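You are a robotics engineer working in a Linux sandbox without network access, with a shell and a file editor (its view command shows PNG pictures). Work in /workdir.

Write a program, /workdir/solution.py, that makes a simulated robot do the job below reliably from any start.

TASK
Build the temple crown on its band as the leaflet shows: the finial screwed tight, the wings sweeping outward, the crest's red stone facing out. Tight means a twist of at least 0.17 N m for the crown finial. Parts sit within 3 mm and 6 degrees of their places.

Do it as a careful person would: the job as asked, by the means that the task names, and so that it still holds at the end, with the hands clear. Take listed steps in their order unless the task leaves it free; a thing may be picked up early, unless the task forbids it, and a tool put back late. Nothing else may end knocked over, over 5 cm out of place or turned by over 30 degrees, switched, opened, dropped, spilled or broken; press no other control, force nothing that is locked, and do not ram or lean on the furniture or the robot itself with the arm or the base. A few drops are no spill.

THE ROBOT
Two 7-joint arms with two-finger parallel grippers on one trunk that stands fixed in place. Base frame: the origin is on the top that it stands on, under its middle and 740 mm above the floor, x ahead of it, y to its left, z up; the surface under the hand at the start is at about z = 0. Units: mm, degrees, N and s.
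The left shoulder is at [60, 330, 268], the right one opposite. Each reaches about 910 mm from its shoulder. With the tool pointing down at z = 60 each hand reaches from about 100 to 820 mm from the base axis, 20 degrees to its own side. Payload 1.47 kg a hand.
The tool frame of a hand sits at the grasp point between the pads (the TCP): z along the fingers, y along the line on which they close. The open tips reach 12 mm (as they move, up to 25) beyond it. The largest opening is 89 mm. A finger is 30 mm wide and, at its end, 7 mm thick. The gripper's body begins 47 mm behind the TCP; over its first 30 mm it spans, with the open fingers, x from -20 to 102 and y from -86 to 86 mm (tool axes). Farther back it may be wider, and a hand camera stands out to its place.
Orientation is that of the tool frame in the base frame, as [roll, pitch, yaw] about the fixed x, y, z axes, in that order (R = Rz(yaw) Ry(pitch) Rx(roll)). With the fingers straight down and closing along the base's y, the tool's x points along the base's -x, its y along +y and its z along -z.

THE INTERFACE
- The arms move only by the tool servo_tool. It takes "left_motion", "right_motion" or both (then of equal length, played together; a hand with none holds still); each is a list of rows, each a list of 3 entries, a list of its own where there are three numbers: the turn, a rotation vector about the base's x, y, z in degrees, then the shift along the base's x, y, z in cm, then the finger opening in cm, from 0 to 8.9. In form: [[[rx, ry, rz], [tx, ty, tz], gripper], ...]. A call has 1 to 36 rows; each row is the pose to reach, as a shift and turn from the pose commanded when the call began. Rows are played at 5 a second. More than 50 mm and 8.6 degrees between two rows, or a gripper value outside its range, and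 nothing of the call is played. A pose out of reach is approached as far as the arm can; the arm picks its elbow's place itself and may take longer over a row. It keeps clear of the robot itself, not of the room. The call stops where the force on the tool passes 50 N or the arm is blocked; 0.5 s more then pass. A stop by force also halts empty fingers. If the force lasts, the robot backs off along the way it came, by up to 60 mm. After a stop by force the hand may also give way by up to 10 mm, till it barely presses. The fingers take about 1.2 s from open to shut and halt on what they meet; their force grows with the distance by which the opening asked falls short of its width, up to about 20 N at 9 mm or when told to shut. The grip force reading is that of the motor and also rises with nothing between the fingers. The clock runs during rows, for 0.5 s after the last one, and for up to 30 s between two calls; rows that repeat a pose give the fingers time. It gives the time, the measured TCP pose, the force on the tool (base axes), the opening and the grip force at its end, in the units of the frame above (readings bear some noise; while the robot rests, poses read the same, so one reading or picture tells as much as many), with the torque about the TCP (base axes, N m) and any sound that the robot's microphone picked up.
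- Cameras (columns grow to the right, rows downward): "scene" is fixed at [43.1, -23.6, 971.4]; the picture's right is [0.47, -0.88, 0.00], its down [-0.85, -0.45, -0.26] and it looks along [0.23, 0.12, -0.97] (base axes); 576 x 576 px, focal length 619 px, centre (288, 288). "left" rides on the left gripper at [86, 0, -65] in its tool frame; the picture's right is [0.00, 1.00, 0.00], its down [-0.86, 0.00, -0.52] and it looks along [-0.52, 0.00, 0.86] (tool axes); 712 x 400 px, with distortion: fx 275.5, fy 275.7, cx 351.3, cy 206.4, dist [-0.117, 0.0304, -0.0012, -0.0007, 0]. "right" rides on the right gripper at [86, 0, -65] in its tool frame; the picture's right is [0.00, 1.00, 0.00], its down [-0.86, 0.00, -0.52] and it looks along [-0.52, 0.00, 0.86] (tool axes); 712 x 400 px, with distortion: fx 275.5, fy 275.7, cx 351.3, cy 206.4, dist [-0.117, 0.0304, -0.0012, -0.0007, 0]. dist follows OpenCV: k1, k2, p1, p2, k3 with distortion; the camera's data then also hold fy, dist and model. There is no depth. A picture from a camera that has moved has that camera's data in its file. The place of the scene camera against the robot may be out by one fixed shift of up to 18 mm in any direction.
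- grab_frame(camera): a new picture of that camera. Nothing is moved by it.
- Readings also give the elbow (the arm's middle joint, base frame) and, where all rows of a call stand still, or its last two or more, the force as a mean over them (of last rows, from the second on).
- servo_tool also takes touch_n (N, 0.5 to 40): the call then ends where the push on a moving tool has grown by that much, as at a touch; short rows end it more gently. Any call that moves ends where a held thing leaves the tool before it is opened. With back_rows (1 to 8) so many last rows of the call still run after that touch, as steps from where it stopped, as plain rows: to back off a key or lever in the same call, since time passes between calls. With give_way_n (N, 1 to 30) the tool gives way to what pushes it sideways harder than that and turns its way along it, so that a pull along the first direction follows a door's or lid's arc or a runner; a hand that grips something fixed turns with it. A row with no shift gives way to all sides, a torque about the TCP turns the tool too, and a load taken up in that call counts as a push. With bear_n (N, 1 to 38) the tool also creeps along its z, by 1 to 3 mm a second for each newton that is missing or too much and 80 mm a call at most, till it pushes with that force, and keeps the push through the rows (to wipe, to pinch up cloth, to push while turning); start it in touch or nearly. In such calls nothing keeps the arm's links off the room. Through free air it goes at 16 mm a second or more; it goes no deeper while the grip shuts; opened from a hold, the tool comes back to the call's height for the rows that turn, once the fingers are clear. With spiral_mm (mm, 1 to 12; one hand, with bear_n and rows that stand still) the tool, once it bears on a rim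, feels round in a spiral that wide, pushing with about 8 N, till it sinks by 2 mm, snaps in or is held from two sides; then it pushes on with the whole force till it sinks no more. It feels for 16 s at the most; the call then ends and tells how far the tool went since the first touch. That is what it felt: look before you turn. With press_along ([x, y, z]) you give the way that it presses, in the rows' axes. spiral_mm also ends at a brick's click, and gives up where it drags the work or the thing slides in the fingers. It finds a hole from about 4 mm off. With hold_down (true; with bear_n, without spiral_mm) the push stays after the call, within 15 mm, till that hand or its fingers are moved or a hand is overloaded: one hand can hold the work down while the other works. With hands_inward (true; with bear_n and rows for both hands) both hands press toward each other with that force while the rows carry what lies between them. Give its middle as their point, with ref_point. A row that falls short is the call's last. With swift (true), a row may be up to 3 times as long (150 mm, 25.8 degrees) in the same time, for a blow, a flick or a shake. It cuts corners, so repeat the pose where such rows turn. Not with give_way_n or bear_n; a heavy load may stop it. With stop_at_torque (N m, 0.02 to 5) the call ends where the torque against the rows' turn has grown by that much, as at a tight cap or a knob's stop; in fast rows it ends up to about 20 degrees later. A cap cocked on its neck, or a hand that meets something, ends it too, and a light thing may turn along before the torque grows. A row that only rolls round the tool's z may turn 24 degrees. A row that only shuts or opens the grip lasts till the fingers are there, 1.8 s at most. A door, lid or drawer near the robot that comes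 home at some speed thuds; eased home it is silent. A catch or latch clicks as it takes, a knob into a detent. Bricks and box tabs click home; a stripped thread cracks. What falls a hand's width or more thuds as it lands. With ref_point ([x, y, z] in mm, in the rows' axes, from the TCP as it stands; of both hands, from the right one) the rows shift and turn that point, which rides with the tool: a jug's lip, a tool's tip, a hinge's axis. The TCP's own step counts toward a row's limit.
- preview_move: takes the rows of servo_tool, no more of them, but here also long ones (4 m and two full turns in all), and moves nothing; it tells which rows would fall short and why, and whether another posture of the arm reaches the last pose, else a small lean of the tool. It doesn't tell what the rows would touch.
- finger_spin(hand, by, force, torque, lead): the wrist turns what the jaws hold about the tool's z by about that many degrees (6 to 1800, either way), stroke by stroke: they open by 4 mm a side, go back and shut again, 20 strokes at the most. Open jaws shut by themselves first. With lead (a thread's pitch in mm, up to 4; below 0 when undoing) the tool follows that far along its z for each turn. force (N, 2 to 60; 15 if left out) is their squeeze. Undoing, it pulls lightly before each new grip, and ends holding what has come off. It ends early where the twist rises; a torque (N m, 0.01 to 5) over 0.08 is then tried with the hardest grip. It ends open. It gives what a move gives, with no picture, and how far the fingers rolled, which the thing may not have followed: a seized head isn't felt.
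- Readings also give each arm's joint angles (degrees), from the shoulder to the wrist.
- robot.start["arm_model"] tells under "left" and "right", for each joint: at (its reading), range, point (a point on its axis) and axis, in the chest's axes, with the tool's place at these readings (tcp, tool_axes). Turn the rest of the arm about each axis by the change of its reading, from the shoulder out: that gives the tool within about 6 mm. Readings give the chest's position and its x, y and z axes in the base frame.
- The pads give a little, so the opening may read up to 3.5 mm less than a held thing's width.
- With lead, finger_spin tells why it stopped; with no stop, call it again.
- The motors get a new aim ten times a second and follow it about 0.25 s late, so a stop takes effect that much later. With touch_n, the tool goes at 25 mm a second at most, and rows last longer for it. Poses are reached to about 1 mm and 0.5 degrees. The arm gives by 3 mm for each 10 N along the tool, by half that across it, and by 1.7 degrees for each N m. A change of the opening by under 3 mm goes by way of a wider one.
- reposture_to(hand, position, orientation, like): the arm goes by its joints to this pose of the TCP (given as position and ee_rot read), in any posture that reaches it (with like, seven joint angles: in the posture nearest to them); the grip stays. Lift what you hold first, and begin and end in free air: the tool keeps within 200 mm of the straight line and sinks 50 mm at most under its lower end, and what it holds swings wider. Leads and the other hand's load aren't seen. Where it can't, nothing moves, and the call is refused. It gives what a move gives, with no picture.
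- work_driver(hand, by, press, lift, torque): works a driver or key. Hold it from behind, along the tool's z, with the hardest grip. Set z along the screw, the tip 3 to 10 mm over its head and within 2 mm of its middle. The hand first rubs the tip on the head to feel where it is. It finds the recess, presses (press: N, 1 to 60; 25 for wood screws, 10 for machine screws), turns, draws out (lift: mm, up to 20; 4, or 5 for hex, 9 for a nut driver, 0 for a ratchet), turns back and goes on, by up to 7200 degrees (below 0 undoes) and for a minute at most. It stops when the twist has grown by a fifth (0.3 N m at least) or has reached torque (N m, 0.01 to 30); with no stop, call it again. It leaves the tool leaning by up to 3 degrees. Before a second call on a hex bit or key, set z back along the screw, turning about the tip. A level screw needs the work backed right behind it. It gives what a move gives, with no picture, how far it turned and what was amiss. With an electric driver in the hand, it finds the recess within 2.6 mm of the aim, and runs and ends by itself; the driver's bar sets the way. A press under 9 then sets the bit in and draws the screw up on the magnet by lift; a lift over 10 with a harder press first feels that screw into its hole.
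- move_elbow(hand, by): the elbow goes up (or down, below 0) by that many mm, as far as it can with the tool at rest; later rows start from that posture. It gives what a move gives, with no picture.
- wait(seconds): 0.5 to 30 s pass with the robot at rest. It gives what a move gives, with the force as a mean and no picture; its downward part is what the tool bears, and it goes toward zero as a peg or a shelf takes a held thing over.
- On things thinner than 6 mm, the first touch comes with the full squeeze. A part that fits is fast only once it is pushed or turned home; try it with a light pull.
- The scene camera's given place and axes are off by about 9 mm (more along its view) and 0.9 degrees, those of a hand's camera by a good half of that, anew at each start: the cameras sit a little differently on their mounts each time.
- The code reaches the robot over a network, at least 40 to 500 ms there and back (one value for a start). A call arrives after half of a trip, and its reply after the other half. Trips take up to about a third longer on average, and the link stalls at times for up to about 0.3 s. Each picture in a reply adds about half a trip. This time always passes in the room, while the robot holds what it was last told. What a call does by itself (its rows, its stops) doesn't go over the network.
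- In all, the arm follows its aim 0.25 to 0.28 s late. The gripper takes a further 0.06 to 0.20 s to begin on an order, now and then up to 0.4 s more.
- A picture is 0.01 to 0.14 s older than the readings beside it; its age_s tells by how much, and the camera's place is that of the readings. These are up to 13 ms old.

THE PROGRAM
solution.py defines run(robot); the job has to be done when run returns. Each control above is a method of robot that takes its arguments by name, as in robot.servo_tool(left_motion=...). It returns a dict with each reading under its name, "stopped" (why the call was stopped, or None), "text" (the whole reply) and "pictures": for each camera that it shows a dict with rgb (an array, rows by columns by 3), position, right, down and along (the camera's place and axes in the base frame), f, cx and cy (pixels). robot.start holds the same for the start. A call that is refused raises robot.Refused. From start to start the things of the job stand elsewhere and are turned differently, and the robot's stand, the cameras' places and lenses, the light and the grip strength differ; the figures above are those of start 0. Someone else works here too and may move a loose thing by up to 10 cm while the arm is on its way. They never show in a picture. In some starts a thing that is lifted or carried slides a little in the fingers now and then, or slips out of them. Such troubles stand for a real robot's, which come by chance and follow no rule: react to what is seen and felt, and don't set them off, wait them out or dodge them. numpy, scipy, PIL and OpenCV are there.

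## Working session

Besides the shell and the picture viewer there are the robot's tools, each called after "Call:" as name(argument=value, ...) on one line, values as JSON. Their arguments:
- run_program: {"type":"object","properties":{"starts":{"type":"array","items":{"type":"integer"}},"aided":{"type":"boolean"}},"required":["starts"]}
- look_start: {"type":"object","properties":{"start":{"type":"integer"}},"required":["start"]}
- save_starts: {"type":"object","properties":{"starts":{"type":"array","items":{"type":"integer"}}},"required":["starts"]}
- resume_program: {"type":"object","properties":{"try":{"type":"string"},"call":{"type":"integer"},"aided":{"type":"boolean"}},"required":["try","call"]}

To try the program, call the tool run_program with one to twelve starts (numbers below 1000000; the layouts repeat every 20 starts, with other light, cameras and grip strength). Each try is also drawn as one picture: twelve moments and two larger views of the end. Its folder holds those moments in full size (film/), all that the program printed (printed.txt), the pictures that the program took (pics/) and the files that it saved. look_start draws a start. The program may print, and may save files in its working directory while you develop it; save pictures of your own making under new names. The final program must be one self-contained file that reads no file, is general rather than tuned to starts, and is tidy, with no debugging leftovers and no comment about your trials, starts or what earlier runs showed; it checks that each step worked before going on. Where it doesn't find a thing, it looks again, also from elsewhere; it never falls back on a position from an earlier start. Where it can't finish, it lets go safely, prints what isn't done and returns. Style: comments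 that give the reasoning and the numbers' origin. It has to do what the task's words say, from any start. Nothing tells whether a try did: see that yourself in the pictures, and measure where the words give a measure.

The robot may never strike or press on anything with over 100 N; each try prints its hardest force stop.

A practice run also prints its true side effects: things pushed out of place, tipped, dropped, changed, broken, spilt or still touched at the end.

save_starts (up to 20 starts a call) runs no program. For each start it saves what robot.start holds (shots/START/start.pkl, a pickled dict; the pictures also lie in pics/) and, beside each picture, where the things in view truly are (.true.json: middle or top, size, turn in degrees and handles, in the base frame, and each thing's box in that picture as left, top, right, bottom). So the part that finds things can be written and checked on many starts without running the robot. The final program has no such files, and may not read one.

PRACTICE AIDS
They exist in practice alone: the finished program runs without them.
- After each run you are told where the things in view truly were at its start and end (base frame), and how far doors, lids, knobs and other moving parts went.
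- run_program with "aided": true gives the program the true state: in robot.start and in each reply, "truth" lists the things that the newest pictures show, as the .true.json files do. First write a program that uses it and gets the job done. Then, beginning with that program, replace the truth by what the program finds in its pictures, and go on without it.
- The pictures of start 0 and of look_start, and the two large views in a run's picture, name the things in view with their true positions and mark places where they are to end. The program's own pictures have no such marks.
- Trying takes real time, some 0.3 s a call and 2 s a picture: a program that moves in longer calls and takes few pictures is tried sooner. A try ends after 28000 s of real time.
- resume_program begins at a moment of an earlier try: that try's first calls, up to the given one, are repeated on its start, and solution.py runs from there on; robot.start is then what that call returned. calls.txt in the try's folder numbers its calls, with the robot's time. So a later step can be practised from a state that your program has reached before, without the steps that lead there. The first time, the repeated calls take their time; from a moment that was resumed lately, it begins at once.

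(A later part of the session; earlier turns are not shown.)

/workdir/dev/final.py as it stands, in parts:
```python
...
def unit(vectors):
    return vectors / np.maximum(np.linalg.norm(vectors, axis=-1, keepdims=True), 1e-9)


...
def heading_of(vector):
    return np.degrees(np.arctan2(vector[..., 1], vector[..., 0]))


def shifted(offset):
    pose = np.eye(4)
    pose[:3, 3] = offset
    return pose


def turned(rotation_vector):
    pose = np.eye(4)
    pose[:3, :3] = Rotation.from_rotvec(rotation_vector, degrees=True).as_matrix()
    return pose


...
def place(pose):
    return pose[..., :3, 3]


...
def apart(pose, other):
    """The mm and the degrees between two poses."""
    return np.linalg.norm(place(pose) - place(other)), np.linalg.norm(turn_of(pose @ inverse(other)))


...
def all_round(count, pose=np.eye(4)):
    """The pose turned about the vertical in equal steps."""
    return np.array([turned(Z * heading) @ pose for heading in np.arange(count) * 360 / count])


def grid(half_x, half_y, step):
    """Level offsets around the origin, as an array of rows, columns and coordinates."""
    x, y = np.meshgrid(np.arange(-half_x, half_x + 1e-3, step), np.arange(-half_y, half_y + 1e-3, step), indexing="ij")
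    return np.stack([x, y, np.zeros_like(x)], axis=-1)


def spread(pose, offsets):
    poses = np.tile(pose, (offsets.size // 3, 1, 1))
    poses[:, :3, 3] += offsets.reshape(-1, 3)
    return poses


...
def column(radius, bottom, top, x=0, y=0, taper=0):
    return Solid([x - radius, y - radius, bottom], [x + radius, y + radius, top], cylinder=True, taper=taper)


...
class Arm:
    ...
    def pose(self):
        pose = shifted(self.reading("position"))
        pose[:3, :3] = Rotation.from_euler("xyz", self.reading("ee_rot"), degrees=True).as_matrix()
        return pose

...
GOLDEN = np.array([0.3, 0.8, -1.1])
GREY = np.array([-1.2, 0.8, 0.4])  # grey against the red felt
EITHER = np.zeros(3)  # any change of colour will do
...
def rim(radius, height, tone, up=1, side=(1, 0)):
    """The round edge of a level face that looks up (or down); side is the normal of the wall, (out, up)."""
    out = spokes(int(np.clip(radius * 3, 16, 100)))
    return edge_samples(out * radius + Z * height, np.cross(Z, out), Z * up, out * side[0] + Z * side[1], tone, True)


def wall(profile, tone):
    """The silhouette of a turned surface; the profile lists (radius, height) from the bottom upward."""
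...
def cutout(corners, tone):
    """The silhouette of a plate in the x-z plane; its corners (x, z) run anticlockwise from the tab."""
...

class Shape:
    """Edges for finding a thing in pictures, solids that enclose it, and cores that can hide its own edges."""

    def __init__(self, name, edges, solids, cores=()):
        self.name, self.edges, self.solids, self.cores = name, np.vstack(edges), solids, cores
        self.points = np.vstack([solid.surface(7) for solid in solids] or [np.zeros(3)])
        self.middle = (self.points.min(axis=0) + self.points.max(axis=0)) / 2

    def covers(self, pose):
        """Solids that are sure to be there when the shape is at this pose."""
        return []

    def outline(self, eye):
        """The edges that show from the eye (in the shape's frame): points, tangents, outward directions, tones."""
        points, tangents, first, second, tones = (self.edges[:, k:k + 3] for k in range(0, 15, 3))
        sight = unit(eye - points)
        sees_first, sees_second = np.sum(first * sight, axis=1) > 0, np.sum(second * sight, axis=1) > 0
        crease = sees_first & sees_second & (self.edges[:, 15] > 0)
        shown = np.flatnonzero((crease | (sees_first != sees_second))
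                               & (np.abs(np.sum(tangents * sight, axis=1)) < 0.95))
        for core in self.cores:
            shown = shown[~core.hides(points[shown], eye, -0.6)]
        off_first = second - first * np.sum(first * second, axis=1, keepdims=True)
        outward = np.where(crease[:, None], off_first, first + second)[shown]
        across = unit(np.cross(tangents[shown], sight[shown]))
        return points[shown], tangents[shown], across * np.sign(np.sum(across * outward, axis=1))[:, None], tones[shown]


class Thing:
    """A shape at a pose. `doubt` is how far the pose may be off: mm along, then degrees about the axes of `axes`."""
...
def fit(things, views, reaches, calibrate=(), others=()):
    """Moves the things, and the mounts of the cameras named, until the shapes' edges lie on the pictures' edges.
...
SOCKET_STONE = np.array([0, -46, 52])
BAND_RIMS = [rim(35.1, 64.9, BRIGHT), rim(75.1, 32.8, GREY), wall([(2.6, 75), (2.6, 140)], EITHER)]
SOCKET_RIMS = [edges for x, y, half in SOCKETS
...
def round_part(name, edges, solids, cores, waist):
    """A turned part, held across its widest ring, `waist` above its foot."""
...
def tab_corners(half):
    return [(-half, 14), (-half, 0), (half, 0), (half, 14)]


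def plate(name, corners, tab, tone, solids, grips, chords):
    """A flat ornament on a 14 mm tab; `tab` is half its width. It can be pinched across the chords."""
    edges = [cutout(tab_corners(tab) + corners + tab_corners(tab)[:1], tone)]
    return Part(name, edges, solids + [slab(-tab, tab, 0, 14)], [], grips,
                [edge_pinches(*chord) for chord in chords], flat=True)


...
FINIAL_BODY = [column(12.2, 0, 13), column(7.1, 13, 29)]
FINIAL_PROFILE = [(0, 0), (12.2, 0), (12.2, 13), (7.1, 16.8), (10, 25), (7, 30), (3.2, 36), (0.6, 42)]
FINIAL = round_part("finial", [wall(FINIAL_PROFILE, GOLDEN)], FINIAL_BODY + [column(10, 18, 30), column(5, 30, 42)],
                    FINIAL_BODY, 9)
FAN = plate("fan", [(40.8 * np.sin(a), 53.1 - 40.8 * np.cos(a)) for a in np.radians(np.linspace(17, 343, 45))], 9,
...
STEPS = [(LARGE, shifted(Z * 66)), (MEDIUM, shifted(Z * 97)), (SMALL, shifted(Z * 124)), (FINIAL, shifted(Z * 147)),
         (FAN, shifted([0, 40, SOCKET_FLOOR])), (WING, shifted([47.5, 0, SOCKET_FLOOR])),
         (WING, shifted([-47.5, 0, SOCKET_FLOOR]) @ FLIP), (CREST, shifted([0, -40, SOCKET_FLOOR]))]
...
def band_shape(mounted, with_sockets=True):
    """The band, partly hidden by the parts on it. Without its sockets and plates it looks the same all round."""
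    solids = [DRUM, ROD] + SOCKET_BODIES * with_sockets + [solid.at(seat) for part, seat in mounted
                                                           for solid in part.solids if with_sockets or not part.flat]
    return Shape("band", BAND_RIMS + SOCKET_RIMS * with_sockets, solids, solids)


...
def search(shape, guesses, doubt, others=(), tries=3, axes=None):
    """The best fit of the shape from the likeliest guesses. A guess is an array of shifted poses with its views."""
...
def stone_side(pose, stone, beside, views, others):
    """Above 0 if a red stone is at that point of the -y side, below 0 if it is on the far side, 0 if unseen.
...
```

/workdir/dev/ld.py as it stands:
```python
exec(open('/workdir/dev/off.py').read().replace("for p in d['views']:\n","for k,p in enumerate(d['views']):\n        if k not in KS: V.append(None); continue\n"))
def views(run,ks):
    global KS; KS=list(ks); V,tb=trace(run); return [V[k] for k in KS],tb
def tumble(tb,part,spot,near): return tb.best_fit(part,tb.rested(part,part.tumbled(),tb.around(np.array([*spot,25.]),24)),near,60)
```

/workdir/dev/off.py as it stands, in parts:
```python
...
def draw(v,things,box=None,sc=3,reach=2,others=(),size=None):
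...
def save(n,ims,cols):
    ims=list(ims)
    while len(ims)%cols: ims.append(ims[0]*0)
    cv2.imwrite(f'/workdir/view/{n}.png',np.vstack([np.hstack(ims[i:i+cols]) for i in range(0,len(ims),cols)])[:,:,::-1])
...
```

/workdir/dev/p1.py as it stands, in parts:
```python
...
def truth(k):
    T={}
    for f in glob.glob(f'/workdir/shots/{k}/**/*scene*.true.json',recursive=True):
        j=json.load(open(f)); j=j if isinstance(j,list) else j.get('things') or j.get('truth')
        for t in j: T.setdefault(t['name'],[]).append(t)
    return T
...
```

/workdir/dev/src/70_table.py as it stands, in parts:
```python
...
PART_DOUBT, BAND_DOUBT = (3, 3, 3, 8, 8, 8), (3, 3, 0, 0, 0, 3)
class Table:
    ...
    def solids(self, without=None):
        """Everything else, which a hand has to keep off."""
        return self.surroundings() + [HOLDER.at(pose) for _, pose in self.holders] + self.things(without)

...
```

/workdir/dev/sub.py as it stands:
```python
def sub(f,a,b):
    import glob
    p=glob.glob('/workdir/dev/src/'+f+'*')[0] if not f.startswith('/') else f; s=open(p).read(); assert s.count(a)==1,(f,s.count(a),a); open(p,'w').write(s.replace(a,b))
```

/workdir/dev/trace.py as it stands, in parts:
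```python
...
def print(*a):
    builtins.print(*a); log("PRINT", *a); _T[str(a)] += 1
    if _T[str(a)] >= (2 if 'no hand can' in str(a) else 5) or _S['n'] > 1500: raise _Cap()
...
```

```bash
cd /workdir; grep -l 'no longer where' runs/*/log.txt; grep -h -B3 'TROUBLE.*no longer where' runs/02*/log.txt | cut -c1-200 | head -40; ls runs/028_start11; sed -n 1,60p runs/028_start11/printed.txt | cut -c1-200
```

```text
runs/015_start12/log.txt
runs/016_start3/log.txt
runs/022_start1/log.txt
runs/022_start5/log.txt
runs/024_start11/log.txt
runs/025_start11/log.txt
275   449  121   at seat ('large tier [244.6 -36.4  81.8] tilt 0 yaw -80 sup 0.69 | err [-0.4  0.6 -0.2] true tilt 0 yaw -73.0', 'off', array([-0.4, -0.4,  0.3]))
278   455  123 PLAN medium tier right 22.7 w46 grip [ 0.   0.  25.7] z [0.0, -0.0, -1.0] x [1.0, 0.0, 0.0] tool [450.9 -13.7  38.2] heading 146 [  39.   23.    0.  121.    1.   36. -107.]
282   464  123   hover medium tier [450.1 -13.5  26. ] tilt 0 yaw -34 sup 0.04 | err [74.1 30.5  0. ] true tilt 0 yaw -64.0
282   464  123 TROUBLE in pick the medium tier is no longer where it was
--
143   242  100   at seat ('large tier [246.9 -83.1  81.8] tilt 0 yaw 14 sup 0.66 | err [-0.1 -0.1 -0.2] true tilt 0 yaw 179.0', 'off', array([ 0.6, -0.4,  0.3]))
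146   248  102 PLAN medium tier right 20.5 w46 grip [ 2.8  0.  28.8] z [0.26, -0.0, -0.97] x [0.97, 0.0, 0.26] tool [138.6  90.3  34. ] heading -180 [ 83.  13.  -2. 139. -17.  28. -84.]
150   256  102   hover medium tier [147.3  90.1  21.1] tilt 23 yaw -180 sup 0.01 | err [70.3  3.1  7.1] true tilt 0 yaw -22.0
150   256  102 TROUBLE in pick the medium tier is no longer where it was
--
 94   167   64 PLAN large tier right 19.6 w58 grip [-3.   0.  28.3] z [0.64, -0.0, -0.77] x [0.77, 0.0, 0.64] tool [ 347.7 -124.9   40.3] heading -41 [ 56.   8.  -2. 148. -60.  47. 146.]
 94   167   64     route 2 right [ 229.6 -770.2  290. ] [ 347.7 -124.9  273.8] [-65.  -1.  -4. 108.  -0.  73. -39.] [ 56. -22.   3. 138. -39.  77. 114.]
 99   176   64   hover large tier [ 350.  -126.9   27.5] tilt 0 yaw -161 sup 0.00 | err [-42.   76.1  -0.5] true tilt 0 yaw 4.0
 99   176   64 TROUBLE in pick the large tier is no longer where it was
--
 60  1671    2     servo_tool right {'touch_n': 2} [330.5 -29.8  40. ] w 32.3 F [0.2, 0.3, -0.1] | stopped in row 6 (right hand): the force on the tool changed by as much as was asked; the commanded p
 69  1679    2     servo_tool right {'touch_n': 2} [329.9 -30.3  41. ] w 32.3 F [0.5, 0.8, 1.5] | stopped in row 6 (right hand): the force on the tool changed by as much as was asked; the commanded po
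 75  1686    2   hover wing [240.1  69.9  14. ] tilt 90 yaw 60 sup 0.00 | err [ 87.1 232.9 -66. ] true tilt 0 yaw -105.0
 75  1686    2 TROUBLE in pick the wing is no longer where it was
 84  1695    2   hover wing [240.1  69.9  14. ] tilt 90 yaw 60 sup 0.00 | err [ 87.1 232.9 -66. ] true tilt 0 yaw -105.0
 84  1695    2 TROUBLE in pick the wing is no longer where it was
 93  1705    3   hover wing [240.1  69.9  14. ] tilt 90 yaw 60 sup 0.00 | err [ 87.1 232.9 -66. ] true tilt 0 yaw -105.0
 93  1705    3 TROUBLE in pick the wing is no longer where it was
102  1714    3   hover wing [240.1  69.9  14. ] tilt 90 yaw 60 sup 0.00 | err [ 87.1 232.9 -66. ] true tilt 0 yaw -105.0
102  1714    3 TROUBLE in pick the wing is no longer where it was
calls.txt
film
film.png
log.txt
pics
printed.txt
solution.py
trace.pkl
Trouble: the right arm was stopped on its way: stopped (right hand): the held thing left the tool; the commanded pose is now the measured one
Trouble: the hand met something on its way down to the medium tier
Trouble: the right arm was stopped on its way: stopped (right hand): the held thing left the tool; the commanded pose is now the measured one
Trouble: the right arm was stopped on its way: stopped (right hand): the held thing left the tool; the commanded pose is now the measured one
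Trouble: the right arm was stopped on its way: stopped (right hand): the held thing left the tool; the commanded pose is now the measured one
Trouble: there is no room for the hand as it holds the wing
Trouble: there is no room for the hand as it holds the wing
Trouble: the wing had to be put down for a new grip
Trouble: the crest had to be put down for a new grip
Trouble: the crest is not to be seen on the band
Trouble: the band is not to be seen
Trouble: the band does not show clearly
DEV CAP
```

```bash
cd /workdir; cp -r dev/src dev/src_v4; cat > /tmp/ed.py <<'E'
exec(open('/workdir/dev/sub.py').read())
sub('40','''class Shape:
''','''def lenient(edges):
    """A hue fails in glare and off the felt, so every second point of these edges takes any change of colour."""
    edges[1::2, 12:15] = EITHER
    return edges


class Shape:
''')
sub('50','rim(75.1, 32.8, GREY)','lenient(rim(75.1, 32.8, GREY))')
sub('50','edges = [cutout(tab_corners(tab) + corners + tab_corners(tab)[:1], tone)]','edges = [lenient(cutout(tab_corners(tab) + corners + tab_corners(tab)[:1], tone))]')
sub('50','''FINIAL = round_part("finial", [wall(FINIAL_PROFILE, GOLDEN)], FINIAL_BODY + [column(10, 18, 30), column(5, 30, 42)],
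                    FINIAL_BODY, 9)''','''FINIAL = round_part("finial", [lenient(wall(FINIAL_PROFILE, GOLDEN))],
                    FINIAL_BODY + [column(10, 18, 30), column(5, 30, 42)], FINIAL_BODY, 9)''')
E
python3 /tmp/ed.py; cat > dev/b2.py <<'E'
exec(open('/workdir/dev/ld.py').read())
V,tb=views('028_start11',range(198,221)); tr=V[-1].truth['bedded crown band'][0]
for n in (7,8):
    tb.mounted=STEPS[:n]
    for ks in ([0,1,2],range(3,9),range(9,15),range(15,23)):
        band=Thing(band_shape(tb.mounted),tb.band.pose,BAND_DOUBT); fit([band],[V[k] for k in ks],(5,3,2,1.5)); print(n,list(ks),'%.2f'%band.support,band.exposed,place(band.pose)[:2]-tr['centre'][:2])
    R=[search(band_shape(tb.mounted,False), [(spread(shifted(middle), grid(30, 30, 3)), [view]) for middle in grid(180, 300, 60).reshape(-1, 3) + place(tb.board.pose)],(5, 5, 10, 0, 0, 1), tries=2) for view in V[9:15]]
    print(' '.join('%.2f/%.0f'%(r.support,np.linalg.norm(place(r.pose)[:2]-tr['centre'][:2])) for r in R))
    orbits=V[15:]; shape=band_shape(tb.mounted)
    band = search(shape, [(pose[None], orbits[::2]) for pose in tb.band.pose @ all_round(120)], BAND_DOUBT, tries=2)
    print(band.support,heading_of(band.pose[:3,0]),stone_side(band.pose, SOCKET_STONE, 7, orbits, band.solids()))
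band=Thing(band_shape(STEPS[:7]),tb.band.pose)
save('b2',[draw(V[k],[band],(place(band.pose)+Z*70,120),size=500) for k in (0,1,2,9,15,16)],3)
E
python3 dev/b2.py
```

```text
7 [0, 1, 2] 0.46 535 [-0.32  0.08]
7 [3, 4, 5, 6, 7, 8] 0.45 628 [-0.17 -0.19]
7 [9, 10, 11, 12, 13, 14] 0.41 937 [ 0.03 -0.22]
7 [15, 16, 17, 18, 19, 20, 21, 22] 0.49 1430 [0.   0.08]
0.15/43 0.35/1 0.63/1 0.52/3 0.43/1 0.44/1
0.4626018110511755 -105.53533053633697 0.31526794742218894
8 [0, 1, 2] 0.50 475 [-0.33  0.07]
8 [3, 4, 5, 6, 7, 8] 0.47 588 [-0.18 -0.19]
8 [9, 10, 11, 12, 13, 14] 0.44 836 [ 0.04 -0.25]
8 [15, 16, 17, 18, 19, 20, 21, 22] 0.53 1258 [0.01 0.08]
0.15/43 0.35/1 0.63/1 0.52/3 0.43/1 0.44/1
0.5020221556692718 -105.4989162470571 0.31499432923872306
```

View /workdir/view/b2.png

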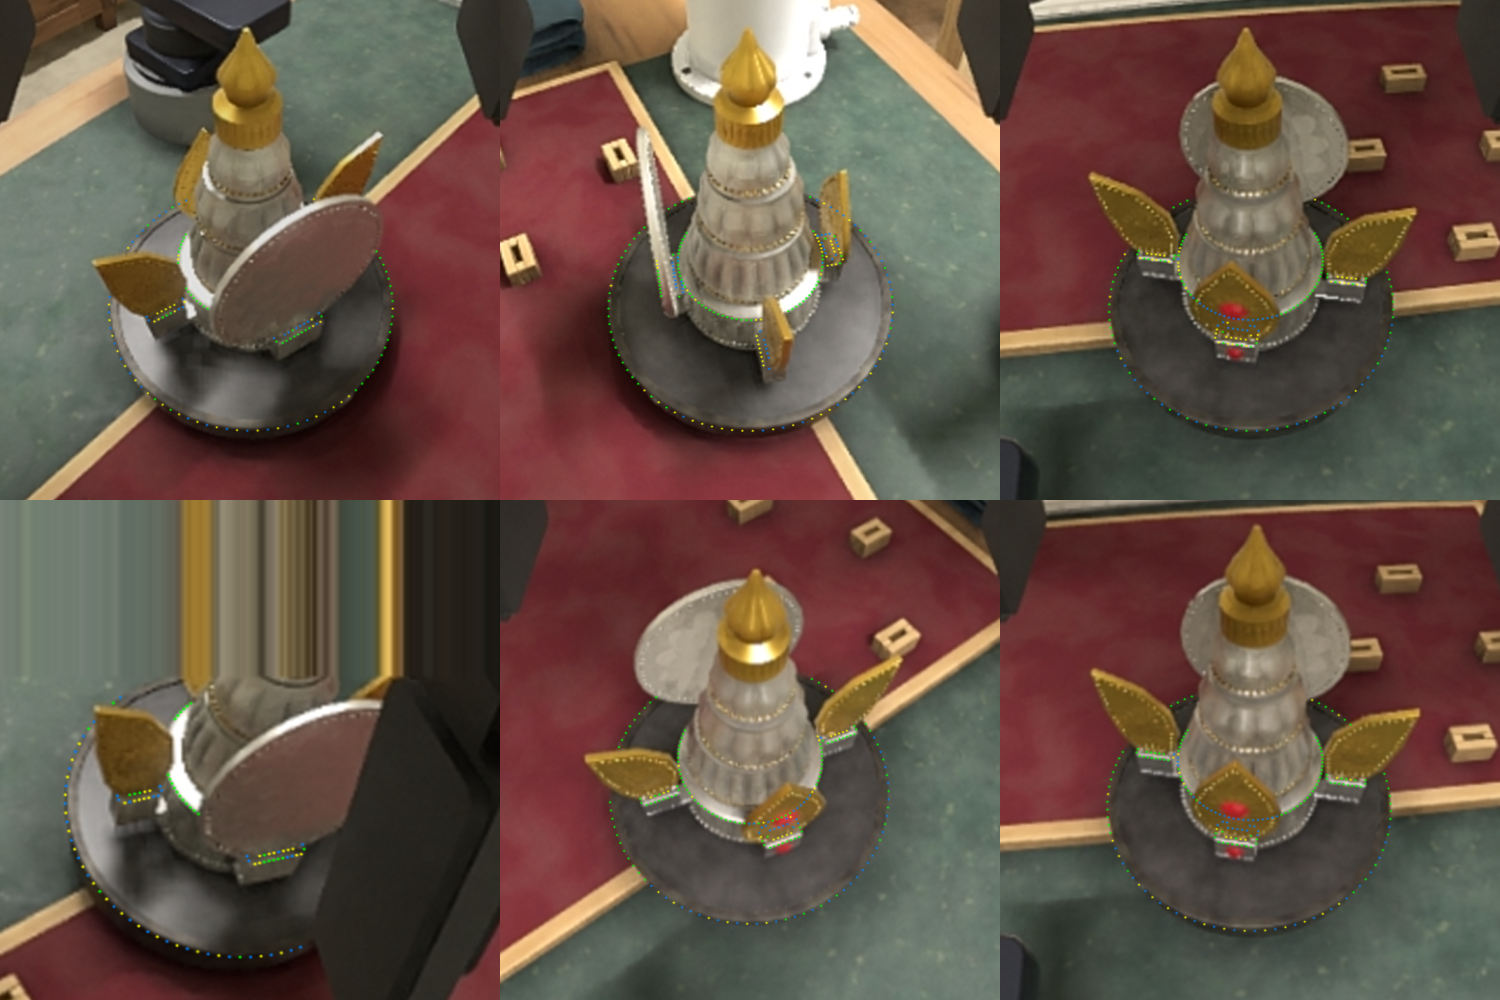

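```bash
cd /workdir; grep 'hover.*sup 0.[1-4]' runs/0[12]*/log.txt | cut -c1-170; grep -h 'held views' runs/02[2-8]*/log.txt | sed 's/.*kept sup \([0-9.]*\).*\] \([a-z ]*\) \[.*sup \([0-9.]*\).*/\3 \1 \2/' | sort | head -20 | tr '\n' ';'
```

```text
runs/015_start12/log.txt:459  1036  213   hover finial [355.8 186.8  36.5] tilt 17 yaw -119 sup 0.37 | err [-2.2 -3.2  3.5] true tilt 0 yaw -106.0
runs/016_start7/log.txt:493  1025   92   hover wing [ 274.5 -205.8   45.5] tilt 0 yaw -89 sup 0.47 | err [-0.5 -0.8 -0.5] true tilt 0 yaw -90.0
runs/026_start0/log.txt: 47   271    4   hover wing [ 426.7 -241.4   14. ] tilt 90 yaw -104 sup 0.27 | err [-1.3  1.6  0. ] true tilt 90 yaw -105.0
runs/028_start0/log.txt:362   708  230   hover small tier [401.1 -51.9  27.7] tilt 119 yaw 40 sup 0.44 | err [-0.9  0.1  0.7] true tilt 114 yaw 163.0
runs/028_start0/log.txt:688  1461  260   hover wing [ 274.5 -105.3   45.6] tilt 0 yaw -90 sup 0.47 | err [-0.5 -0.3 -0.4] true tilt 0 yaw -90.0
0.28 0.46 small tier;0.30 0.46 finial;0.34 0.42 finial;0.39 0.54 finial;0.43 0.52 small tier;0.43 0.56 medium tier;0.44 0.30 crest;0.44 0.44 small tier;0.45 0.51 small tier;0.46 0.42 finial;0.47 0.37 small tier;0.47 0.45 large tier;0.47 0.47 finial;0.49 0.49 finial;0.49 0.50 small tier;0.51 0.41 small tier;0.51 0.44 small tier;0.51 0.59 large tier;0.53 0.39 finial;0.53 0.52 medium tier;
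```

```bash
cd /workdir; cat > dev/b3.py <<'E'
exec(open('/workdir/dev/ld.py').read())
rng=np.random.default_rng(0)
for run,kss,n in (('028_start11',[[198,199,200],[207,208,209,210,211,212],[197]],7),('028_start14',[[0,1,2,3,4,5],[7,8,9]],0)):
  for ks in kss:
    V,tb=views(run,ks); s=''
    for d,a in ((0,0),(0,8),(0,20),(6,0),(10,0),(15,0),(30,0),(60,0)):
        r=[]
        for _ in range(4):
            band=Thing(band_shape(STEPS[:n]),shifted(unit(rng.normal(size=3)*[1,1,0])*d)@tb.band.pose@turned(Z*a),BAND_DOUBT); fit([band],V,(5,3,2,1.5)); r.append((band.support,)+apart(band.pose,tb.band.pose))
        s+=' | d%d a%d %.2f %.0f %.0f'%(d,a,*max(r))
    print(run,len(ks),s)
E
python3 dev/b3.py
```

```text
028_start11 3  | d0 a0 0.46 0 1 | d0 a8 0.39 0 8 | d0 a20 0.35 0 20 | d6 a0 0.17 5 1 | d10 a0 0.16 10 1 | d15 a0 0.14 14 1 | d30 a0 0.08 29 1 | d60 a0 0.07 59 1
028_start11 6  | d0 a0 0.41 0 0 | d0 a8 0.38 1 8 | d0 a20 0.35 1 20 | d6 a0 0.22 6 0 | d10 a0 0.15 10 0 | d15 a0 0.15 15 0 | d30 a0 0.10 30 0 | d60 a0 0.09 61 1
028_start11 1  | d0 a0 0.66 1 0 | d0 a8 0.43 1 8 | d0 a20 0.38 1 20 | d6 a0 0.20 6 0 | d10 a0 0.22 9 0 | d15 a0 0.14 15 1 | d30 a0 0.12 30 1 | d60 a0 0.09 61 2
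028_start14 6  | d0 a0 0.82 0 0 | d0 a8 0.66 0 9 | d0 a20 0.58 0 20 | d6 a0 0.30 6 0 | d10 a0 0.18 9 0 | d15 a0 0.14 15 0 | d30 a0 0.08 30 1 | d60 a0 0.12 62 0
028_start14 3  | d0 a0 0.80 0 0 | d0 a8 0.63 0 9 | d0 a20 0.54 0 20 | d6 a0 0.25 5 0 | d10 a0 0.21 10 0 | d15 a0 0.12 15 1 | d30 a0 0.06 30 0 | d60 a0 0.05 60 0
```

```bash
cd /workdir; grep -h REFUSED runs/02*/log.txt | cut -c1-420; grep -c POSTURE runs/02[5-8]*/log.txt; grep -h 'cannot reach' runs/02*/log.txt | cut -c1-150
```

```text
146   293  101     REFUSED reposture_to it found no way there; nothing moved {'hand': array('right', dtype='<U5'), 'position': array([141.1, 204.2, 279.5]), 'orientation': array([-168. ,    8.5,  -25.8]), 'like': array([ 79.6,   1.7,   0.1, 110.7,   5.9,  53.9, 103.4])}
199   394  115     REFUSED reposture_to it found no way there; nothing moved {'hand': array('right', dtype='<U5'), 'position': array([140.8, 204.2, 279.5]), 'orientation': array([-168. ,    8.5,  -25.5]), 'like': array([ 79.6,   1.7,   0.1, 110.7,   6. ,  53.9, 103.1])}
252   492  129     REFUSED reposture_to it found no way there; nothing moved {'hand': array('right', dtype='<U5'), 'position': array([141.2, 204. , 279.5]), 'orientation': array([-168. ,    8.5,  -25.4]), 'like': array([ 79.6,   1.7,   0.1, 110.7,   6. ,  53.9, 102.9])}
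305   589  142     REFUSED reposture_to it found no way there; nothing moved {'hand': array('right', dtype='<U5'), 'position': array([140.9, 204.1, 279.5]), 'orientation': array([-168. ,    8.5,  -25.4]), 'like': array([ 79.6,   1.7,   0.1, 110.7,   6.1,  54. , 102.9])}
359   692  157     REFUSED reposture_to it found no way there; nothing moved {'hand': array('right', dtype='<U5'), 'position': array([141. , 204. , 279.5]), 'orientation': array([-167.9,    8.3,  -25.5]), 'like': array([ 79.7,   1.6,   0.1, 110.8,   5.8,  53.9, 103.3])}
412   795  172     REFUSED reposture_to it found no way there; nothing moved {'hand': array('right', dtype='<U5'), 'position': array([141. , 204.2, 279.5]), 'orientation': array([-168. ,    8.5,  -25.1]), 'like': array([ 79.6,   1.7,   0.1, 110.7,   6.1,  54. , 102.6])}
465   898  187     REFUSED reposture_to it found no way there; nothing moved {'hand': array('right', dtype='<U5'), 'position': array([141. , 204.1, 279.5]), 'orientation': array([-168. ,    8.5,  -25.1]), 'like': array([ 79.5,   1.7,   0.1, 110.7,   6.2,  54. , 102.5])}
480   922  188     REFUSED reposture_to it found no way there; nothing moved {'hand': array('right', dtype='<U5'), 'position': array([ 230. , -769.8,  290. ]), 'orientation': array([180.,   0., -30.]), 'like': array([-68.9,  -1.4,  -0. , 108.2,   0. ,  73.1, -38.9])}
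534  1024  203     REFUSED reposture_to it found no way there; nothing moved {'hand': array('right', dtype='<U5'), 'position': array([140.9, 204.2, 279.5]), 'orientation': array([-168. ,    8.4,  -25.3]), 'like': array([ 79.6,   1.7,   0.1, 110.7,   6. ,  54. , 102.9])}
587  1122  217     REFUSED reposture_to it found no way there; nothing moved {'hand': array('right', dtype='<U5'), 'position': array([141. , 204.1, 279.5]), 'orientation': array([-168. ,    8.4,  -25.2]), 'like': array([ 79.6,   1.7,   0.1, 110.7,   6.1,  54. , 102.8])}
642  1224  231     REFUSED reposture_to it found no way there; nothing moved {'hand': array('right', dtype='<U5'), 'position': array([140.9, 204. , 279.5]), 'orientation': array([-167.9,    8.3,  -25.3]), 'like': array([ 79.6,   1.6,   0.1, 110.8,   5.8,  53.9, 103.1])}
697  1326  245     REFUSED reposture_to it found no way there; nothing moved {'hand': array('right', dtype='<U5'), 'position': array([141. , 204.2, 279.5]), 'orientation': array([-168. ,    8.4,  -25.2]), 'like': array([ 79.6,   1.7,   0.1, 110.7,   6. ,  54. , 102.8])}
341   528  129     REFUSED reposture_to it found no way there; nothing moved {'hand': array('right', dtype='<U5'), 'position': array([164. , 235. , 274.7]), 'orientation': array([177.9,  31. , -79.8]), 'like': array([ 76. ,   1.3,   0.2, 118.2,  25. ,  35.1, 138. ])}
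 96   172   99     REFUSED reposture_to it found no way there; nothing moved {'hand': array('right', dtype='<U5'), 'position': array([330. , -63. , 280.9]), 'orientation': array([-180. ,  -40. ,   89.9]), 'like': array([ 36.8, -35.1,  -7.1, 149.9,  40. ,  50.2, -81.9])}
 96   172   99     REFUSED reposture_to it found no way there; nothing moved {'hand': array('right', dtype='<U5'), 'position': array([330. ,  -3. , 280.9]), 'orientation': array([-180. ,  -40. ,   89.9]), 'like': array([ 46.5, -27.7,  -6.5, 145.6,  41.6,  42. , -76.6])}
 96   172   99     REFUSED reposture_to it found no way there; nothing moved {'hand': array('right', dtype='<U5'), 'position': array([ 330. , -123. ,  280.9]), 'orientation': array([-180. ,  -40. ,   89.9]), 'like': array([ 23.7, -40.1,  -6.9, 151.8,  39. ,  60.5, -89.5])}
 96   172  100     REFUSED reposture_to it found no way there; nothing moved {'hand': array('right', dtype='<U5'), 'position': array([ 298.9, -119.1,  281.8]), 'orientation': array([-179.6,    7.3,   40. ]), 'like': array([ 41.1, -24.9,  -0.1, 130.8,   0.6,  81.4,   1. ])}
160   292  109     REFUSED reposture_to it found no way there; nothing moved {'hand': array('left', dtype='<U4'), 'position': array([274.1,  41.1, 267.4]), 'orientation': array([180. ,   0.7,   6.8]), 'like': array([ 53.1, -22.4,  -0.1, 132.4,   0.6,  70.4,  59.6])}
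173   313  110     REFUSED reposture_to it found no way there; nothing moved {'hand': array('right', dtype='<U5'), 'position': array([ 229.8, -770. ,  290. ]), 'orientation': array([180.,   0., -30.]), 'like': array([-68.9,  -1.4,  -0. , 108.3,   0. ,  73.1, -38.9])}
444   823  315     REFUSED reposture_to it found no way there; nothing moved {'hand': array('right', dtype='<U5'), 'position': array([329.9, -78. , 392.8]), 'orientation': array([ 0.4, 60.1, 90. ]), 'like': array([  6.1, -16.4,  -4. , 162.5, 109. , 112.1,  37. ])}
445   825  315     REFUSED reposture_to it found no way there; nothing moved {'hand': array('right', dtype='<U5'), 'position': array([329.9, -18. , 392.8]), 'orientation': array([ 0.4, 60.1, 90. ]), 'like': array([ 20.6, -14.1,  -4.1, 159.9, 119.9, 105. ,  33.6])}
445   825  315     REFUSED reposture_to it found no way there; nothing moved {'hand': array('right', dtype='<U5'), 'position': array([ 329.9, -138. ,  392.8]), 'orientation': array([ 0.4, 60.1, 90. ]), 'like': array([-10.1, -15.3,  -2.9, 161.9,  97.5, 120.6,  39.1])}
553  1026  338     REFUSED reposture_to it found no way there; nothing moved {'hand': array('left', dtype='<U4'), 'position': array([365. , -86.1, 296.4]), 'orientation': array([179.8,  45.9, 170.1]), 'like': array([ 62.8,  -9.1,   2.3, 128. , -54.7,  46. , -90.2])}
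1350  2436  665     REFUSED reposture_to it found no way there; nothing moved {'hand': array('right', dtype='<U5'), 'position': array([ 230.1, -770. ,  290. ]), 'orientation': array([180.,   0., -30.]), 'like': array([-68.9,  -1.4,  -0. , 108.3,   0. ,  73.1, -38.9])}
1376  2474  667     REFUSED reposture_to it found no way there; nothing moved {'hand': array('left', dtype='<U4'), 'position': array([229.9, 770. , 290. ]), 'orientation': array([180.,   0.,  30.]), 'like': array([-68.9,  -1.4,  -0. , 108.2,   0. ,  73.1, -38.9])}
1552  2850  848     REFUSED reposture_to it found no way there; nothing moved {'hand': array('left', dtype='<U4'), 'position': array([229.9, 770. , 290. ]), 'orientation': array([180.,   0.,  30.]), 'like': array([-68.9,  -1.4,  -0. , 108.2,   0. ,  73.1, -38.9])}
259   511  111     REFUSED reposture_to it found no way there; nothing moved {'hand': array('left', dtype='<U4'), 'position': array([228.5, 238.6, 281.5]), 'orientation': array([-179.8,  -54.5,   45.2]), 'like': array([ 83.3, -46.2,   2.9, 156. , -38.5, 107.1, 130.9])}
388   754  231     REFUSED reposture_to it found no way there; nothing moved {'hand': array('left', dtype='<U4'), 'position': array([345.5, 235.6, 281.4]), 'orientation': array([-162.5,  -64.9,   87.2]), 'like': array([ 44.4,   7.8,  -0.4, 113. , -30.9, 118.4, 143.1])}
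113   184   65     REFUSED reposture_to it found no way there; nothing moved {'hand': array('left', dtype='<U4'), 'position': array([174.7,  87.1, 237.7]), 'orientation': array([176. ,  14.5, -19. ]), 'like': array([ 55.8, -33.3,  -1. , 144.7,  11.4,  78.3,  33.3])}
113   184   65     REFUSED reposture_to it found no way there; nothing moved {'hand': array('left', dtype='<U4'), 'position': array([165.8,  53.1, 237.1]), 'orientation': array([174.9,  12.9, -20.7]), 'like': array([ 60.7, -29.6,  -0.7, 142.6,  12.2,  74.2,  35.9])}
113   184   65     REFUSED reposture_to it found no way there; nothing moved {'hand': array('left', dtype='<U4'), 'position': array([183.3, 121.7, 239.9]), 'orientation': array([177.1,  17.1, -17. ]), 'like': array([ 49.3, -35.8,  -0.9, 145.7,  10.9,  83.5,  29.5])}
113   184   65     REFUSED reposture_to it found no way there; nothing moved {'hand': array('left', dtype='<U4'), 'position': array([329.8,  58.4, 278.8]), 'orientation': array([-179.8,  -10.1,  -90. ]), 'like': array([ 42.2, -23.9,  -0.9, 133.8,   7.8,  63.4, -51.8])}
527   968   96     REFUSED reposture_to it found no way there; nothing moved {'hand': array('right', dtype='<U5'), 'position': array([100.3, -90.9, 283.5]), 'orientation': array([-179.8,  -39.5,    1.9]), 'like': array([111.5, -43.4,   4.1, 149.6, -33.4,  90.5, 116.9])}
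554  1015   98     REFUSED reposture_to it found no way there; nothing moved {'hand': array('right', dtype='<U5'), 'position': array([ 274.6, -284.6,  283.5]), 'orientation': array([-179.9,  -39.5,  -89.7]), 'like': array([ 42.1, -34.7,   2.1, 142.4, -27. , 100.2, 135. ])}
554  1015   98     REFUSED reposture_to it found no way there; nothing moved {'hand': array('right', dtype='<U5'), 'position': array([314.8, -31.2, 310.3]), 'orientation': array([ 90.4,   0.3, 167.2]), 'like': array([ 29.7, -40. ,  -4.2, 169.5, 115.6,  59. , 132.2])}
runs/025_start11/log.txt:0
runs/026_start0/log.txt:0
runs/027_start0/log.txt:0
runs/028_start0/log.txt:0
runs/028_start11/log.txt:0
runs/028_start14/log.txt:0
runs/028_start15/log.txt:0
104   212   56 TROUBLE in travel the right arm cannot reach its goal
104   212   56 PRINT Trouble: the right arm cannot reach its goal
171   336   67 TROUBLE in travel the right arm cannot reach its goal
171   336   67 PRINT Trouble: the right arm cannot reach its goal
238   459   78 TROUBLE in travel the right arm cannot reach its goal
238   459   78 PRINT Trouble: the right arm cannot reach its goal
146   293  101 TROUBLE in travel the right arm cannot reach its goal
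146   293  101 PRINT Trouble: the right arm cannot reach its goal
199   394  115 TROUBLE in travel the right arm cannot reach its goal
199   394  115 PRINT Trouble: the right arm cannot reach its goal
252   492  129 TROUBLE in travel the right arm cannot reach its goal
252   492  129 PRINT Trouble: the right arm cannot reach its goal
305   589  142 TROUBLE in travel the right arm cannot reach its goal
305   589  142 PRINT Trouble: the right arm cannot reach its goal
359   692  157 TROUBLE in travel the right arm cannot reach its goal
359   692  157 PRINT Trouble: the right arm cannot reach its goal
412   795  172 TROUBLE in travel the right arm cannot reach its goal
412   795  172 PRINT Trouble: the right arm cannot reach its goal
465   898  187 TROUBLE in travel the right arm cannot reach its goal
465   898  187 PRINT Trouble: the right arm cannot reach its goal
480   922  188 TROUBLE in travel the right arm cannot reach its goal
480   922  188 PRINT Trouble: the right arm cannot reach its goal
534  1024  203 TROUBLE in travel the right arm cannot reach its goal
534  1024  203 PRINT Trouble: the right arm cannot reach its goal
587  1122  217 TROUBLE in travel the right arm cannot reach its goal
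587  1122  217 PRINT Trouble: the right arm cannot reach its goal
642  1224  231 TROUBLE in travel the right arm cannot reach its goal
642  1224  231 PRINT Trouble: the right arm cannot reach its goal
697  1326  245 TROUBLE in travel the right arm cannot reach its goal
697  1326  245 PRINT Trouble: the right arm cannot reach its goal
341   528  129 TROUBLE in travel the right arm cannot reach its goal
341   528  129 PRINT Trouble: the right arm cannot reach its goal
 96   172   99 TROUBLE in travel the right arm cannot reach its goal
 96   172   99 TROUBLE in travel the right arm cannot reach its goal
 96   172   99 TROUBLE in travel the right arm cannot reach its goal
 96   172   99 PRINT Trouble: the right arm cannot reach its goal
 96   172  100 TROUBLE in travel the right arm cannot reach its goal
 96   172  100 PRINT Trouble: the right arm cannot reach its goal
236   382  128 TROUBLE in travel the right arm cannot reach its goal
236   382  128 TROUBLE in travel the right arm cannot reach its goal
236   382  128 PRINT Trouble: the right arm cannot reach its goal
236   382  129 TROUBLE in travel the right arm cannot reach its goal
236   382  129 PRINT Trouble: the right arm cannot reach its goal
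236   382  130 TROUBLE in travel the right arm cannot reach its goal
236   382  130 PRINT Trouble: the right arm cannot reach its goal
236   382  131 TROUBLE in travel the right arm cannot reach its goal
236   382  131 PRINT Trouble: the right arm cannot reach its goal
236   382  131 TROUBLE in travel the right arm cannot reach its goal
236   382  131 PRINT Trouble: the right arm cannot reach its goal
236   382  132 TROUBLE in travel the right arm cannot reach its goal
236   382  132 PRINT Trouble: the right arm cannot reach its goal
236   382  133 TROUBLE in travel the right arm cannot reach its goal
236   382  133 PRINT Trouble: the right arm cannot reach its goal
236   382  134 TROUBLE in travel the right arm cannot reach its goal
236   382  134 PRINT Trouble: the right arm cannot reach its goal
236   382  135 TROUBLE in travel the right arm cannot reach its goal
236   382  135 PRINT Trouble: the right arm cannot reach its goal
236   382  135 TROUBLE in travel the right arm cannot reach its goal
236   382  135 PRINT Trouble: the right arm cannot reach its goal
236   382  136 TROUBLE in travel the right arm cannot reach its goal
236   382  136 PRINT Trouble: the right arm cannot reach its goal
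236   382  137 TROUBLE in travel the right arm cannot reach its goal
236   382  137 PRINT Trouble: the right arm cannot reach its goal
236   382  137 TROUBLE in travel the right arm cannot reach its goal
236   382  137 PRINT Trouble: the right arm cannot reach its goal
236   382  138 TROUBLE in travel the right arm cannot reach its goal
236   382  138 PRINT Trouble: the right arm cannot reach its goal
236   382  139 TROUBLE in travel the right arm cannot reach its goal
236   382  139 PRINT Trouble: the right arm cannot reach its goal
236   382  140 TROUBLE in travel the right arm cannot reach its goal
236   382  140 PRINT Trouble: the right arm cannot reach its goal
236   382  141 TROUBLE in travel the right arm cannot reach its goal
236   382  141 PRINT Trouble: the right arm cannot reach its goal
236   382  141 TROUBLE in travel the right arm cannot reach its goal
236   382  141 PRINT Trouble: the right arm cannot reach its goal
236   382  142 TROUBLE in travel the right arm cannot reach its goal
236   382  142 PRINT Trouble: the right arm cannot reach its goal
236   382  143 TROUBLE in travel the right arm cannot reach its goal
236   382  143 PRINT Trouble: the right arm cannot reach its goal
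236   382  144 TROUBLE in travel the right arm cannot reach its goal
236   382  144 PRINT Trouble: the right arm cannot reach its goal
236   382  145 TROUBLE in travel the right arm cannot reach its goal
236   382  145 PRINT Trouble: the right arm cannot reach its goal
236   382  146 TROUBLE in travel the right arm cannot reach its goal
236   382  146 PRINT Trouble: the right arm cannot reach its goal
236   382  147 TROUBLE in travel the right arm cannot reach its goal
236   382  147 PRINT Trouble: the right arm cannot reach its goal
236   382  148 TROUBLE in travel the right arm cannot reach its goal
236   382  148 PRINT Trouble: the right arm cannot reach its goal
236   382  148 TROUBLE in travel the right arm cannot reach its goal
236   382  148 PRINT Trouble: the right arm cannot reach its goal
236   382  149 TROUBLE in travel the right arm cannot reach its goal
236   382  149 PRINT Trouble: the right arm cannot reach its goal
236   382  150 TROUBLE in travel the right arm cannot reach its goal
236   382  150 PRINT Trouble: the right arm cannot reach its goal
236   382  150 TROUBLE in travel the right arm cannot reach its goal
236   382  150 PRINT Trouble: the right arm cannot reach its goal
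236   382  151 TROUBLE in travel the right arm cannot reach its goal
236   382  151 PRINT Trouble: the right arm cannot reach its goal
236   382  152 TROUBLE in travel the right arm cannot reach its goal
236   382  152 PRINT Trouble: the right arm cannot reach its goal
236   382  152 TROUBLE in travel the right arm cannot reach its goal
236   382  152 PRINT Trouble: the right arm cannot reach its goal
236   382  153 TROUBLE in travel the right arm cannot reach its goal
236   382  153 PRINT Trouble: the right arm cannot reach its goal
236   382  154 TROUBLE in travel the right arm cannot reach its goal
236   382  154 PRINT Trouble: the right arm cannot reach its goal
236   382  155 TROUBLE in travel the right arm cannot reach its goal
236   382  155 PRINT Trouble: the right arm cannot reach its goal
236   382  156 TROUBLE in travel the right arm cannot reach its goal
236   382  156 PRINT Trouble: the right arm cannot reach its goal
236   382  157 TROUBLE in travel the right arm cannot reach its goal
236   382  157 PRINT Trouble: the right arm cannot reach its goal
236   382  158 TROUBLE in travel the right arm cannot reach its goal
236   382  158 PRINT Trouble: the right arm cannot reach its goal
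236   382  158 TROUBLE in travel the right arm cannot reach its goal
236   382  158 PRINT Trouble: the right arm cannot reach its goal
236   382  159 TROUBLE in travel the right arm cannot reach its goal
236   382  159 PRINT Trouble: the right arm cannot reach its goal
160   292  109 TROUBLE in travel the left arm cannot reach its goal
160   292  109 PRINT Trouble: the left arm cannot reach its goal
173   313  110 TROUBLE in travel the right arm cannot reach its goal
173   313  110 PRINT Trouble: the right arm cannot reach its goal
444   823  315 TROUBLE in travel the right arm cannot reach its goal
444   823  315 PRINT Trouble: the right arm cannot reach its goal
445   825  315 TROUBLE in travel the right arm cannot reach its goal
445   825  315 PRINT Trouble: the right arm cannot reach its goal
445   825  315 TROUBLE in travel the right arm cannot reach its goal
445   825  315 PRINT Trouble: the right arm cannot reach its goal
553  1026  338 TROUBLE in travel the left arm cannot reach its goal
940  1585  262 TROUBLE in travel the left arm cannot reach its goal
941  1587  263 TROUBLE in travel the left arm cannot reach its goal
1350  2436  665 TROUBLE in travel the right arm cannot reach its goal
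1350  2436  665 PRINT Trouble: the right arm cannot reach its goal
1376  2474  667 TROUBLE in travel the left arm cannot reach its goal
1376  2474  667 PRINT Trouble: the left arm cannot reach its goal
1552  2850  848 TROUBLE in travel the left arm cannot reach its goal
1552  2850  848 PRINT Trouble: the left arm cannot reach its goal
259   511  111 TROUBLE in travel the left arm cannot reach its goal
259   511  111 PRINT Trouble: the left arm cannot reach its goal
260   512  111 TROUBLE in travel the left arm cannot reach its goal
260   512  111 PRINT Trouble: the left arm cannot reach its goal
110  1724    4 TROUBLE in travel the right arm cannot reach its goal
117  1731    4 TROUBLE in travel the right arm cannot reach its goal
124  1738    5 TROUBLE in travel the right arm cannot reach its goal
388   754  231 TROUBLE in travel the left arm cannot reach its goal
388   754  231 PRINT Trouble: the left arm cannot reach its goal
113   184   65 TROUBLE in travel the left arm cannot reach its goal
113   184   65 TROUBLE in travel the left arm cannot reach its goal
113   184   65 TROUBLE in travel the left arm cannot reach its goal
113   184   65 PRINT Trouble: the left arm cannot reach its goal
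113   184   65 TROUBLE in travel the left arm cannot reach its goal
113   184   65 PRINT Trouble: the left arm cannot reach its goal
412   618   92 TROUBLE in travel the left arm cannot reach its goal
527   968   96 TROUBLE in travel the right arm cannot reach its goal
554  1015   98 TROUBLE in travel the right arm cannot reach its goal
554  1015   98 PRINT Trouble: the right arm cannot reach its goal
554  1015   98 TROUBLE in travel the right arm cannot reach its goal
554  1015   98 PRINT Trouble: the right arm cannot reach its goal
```

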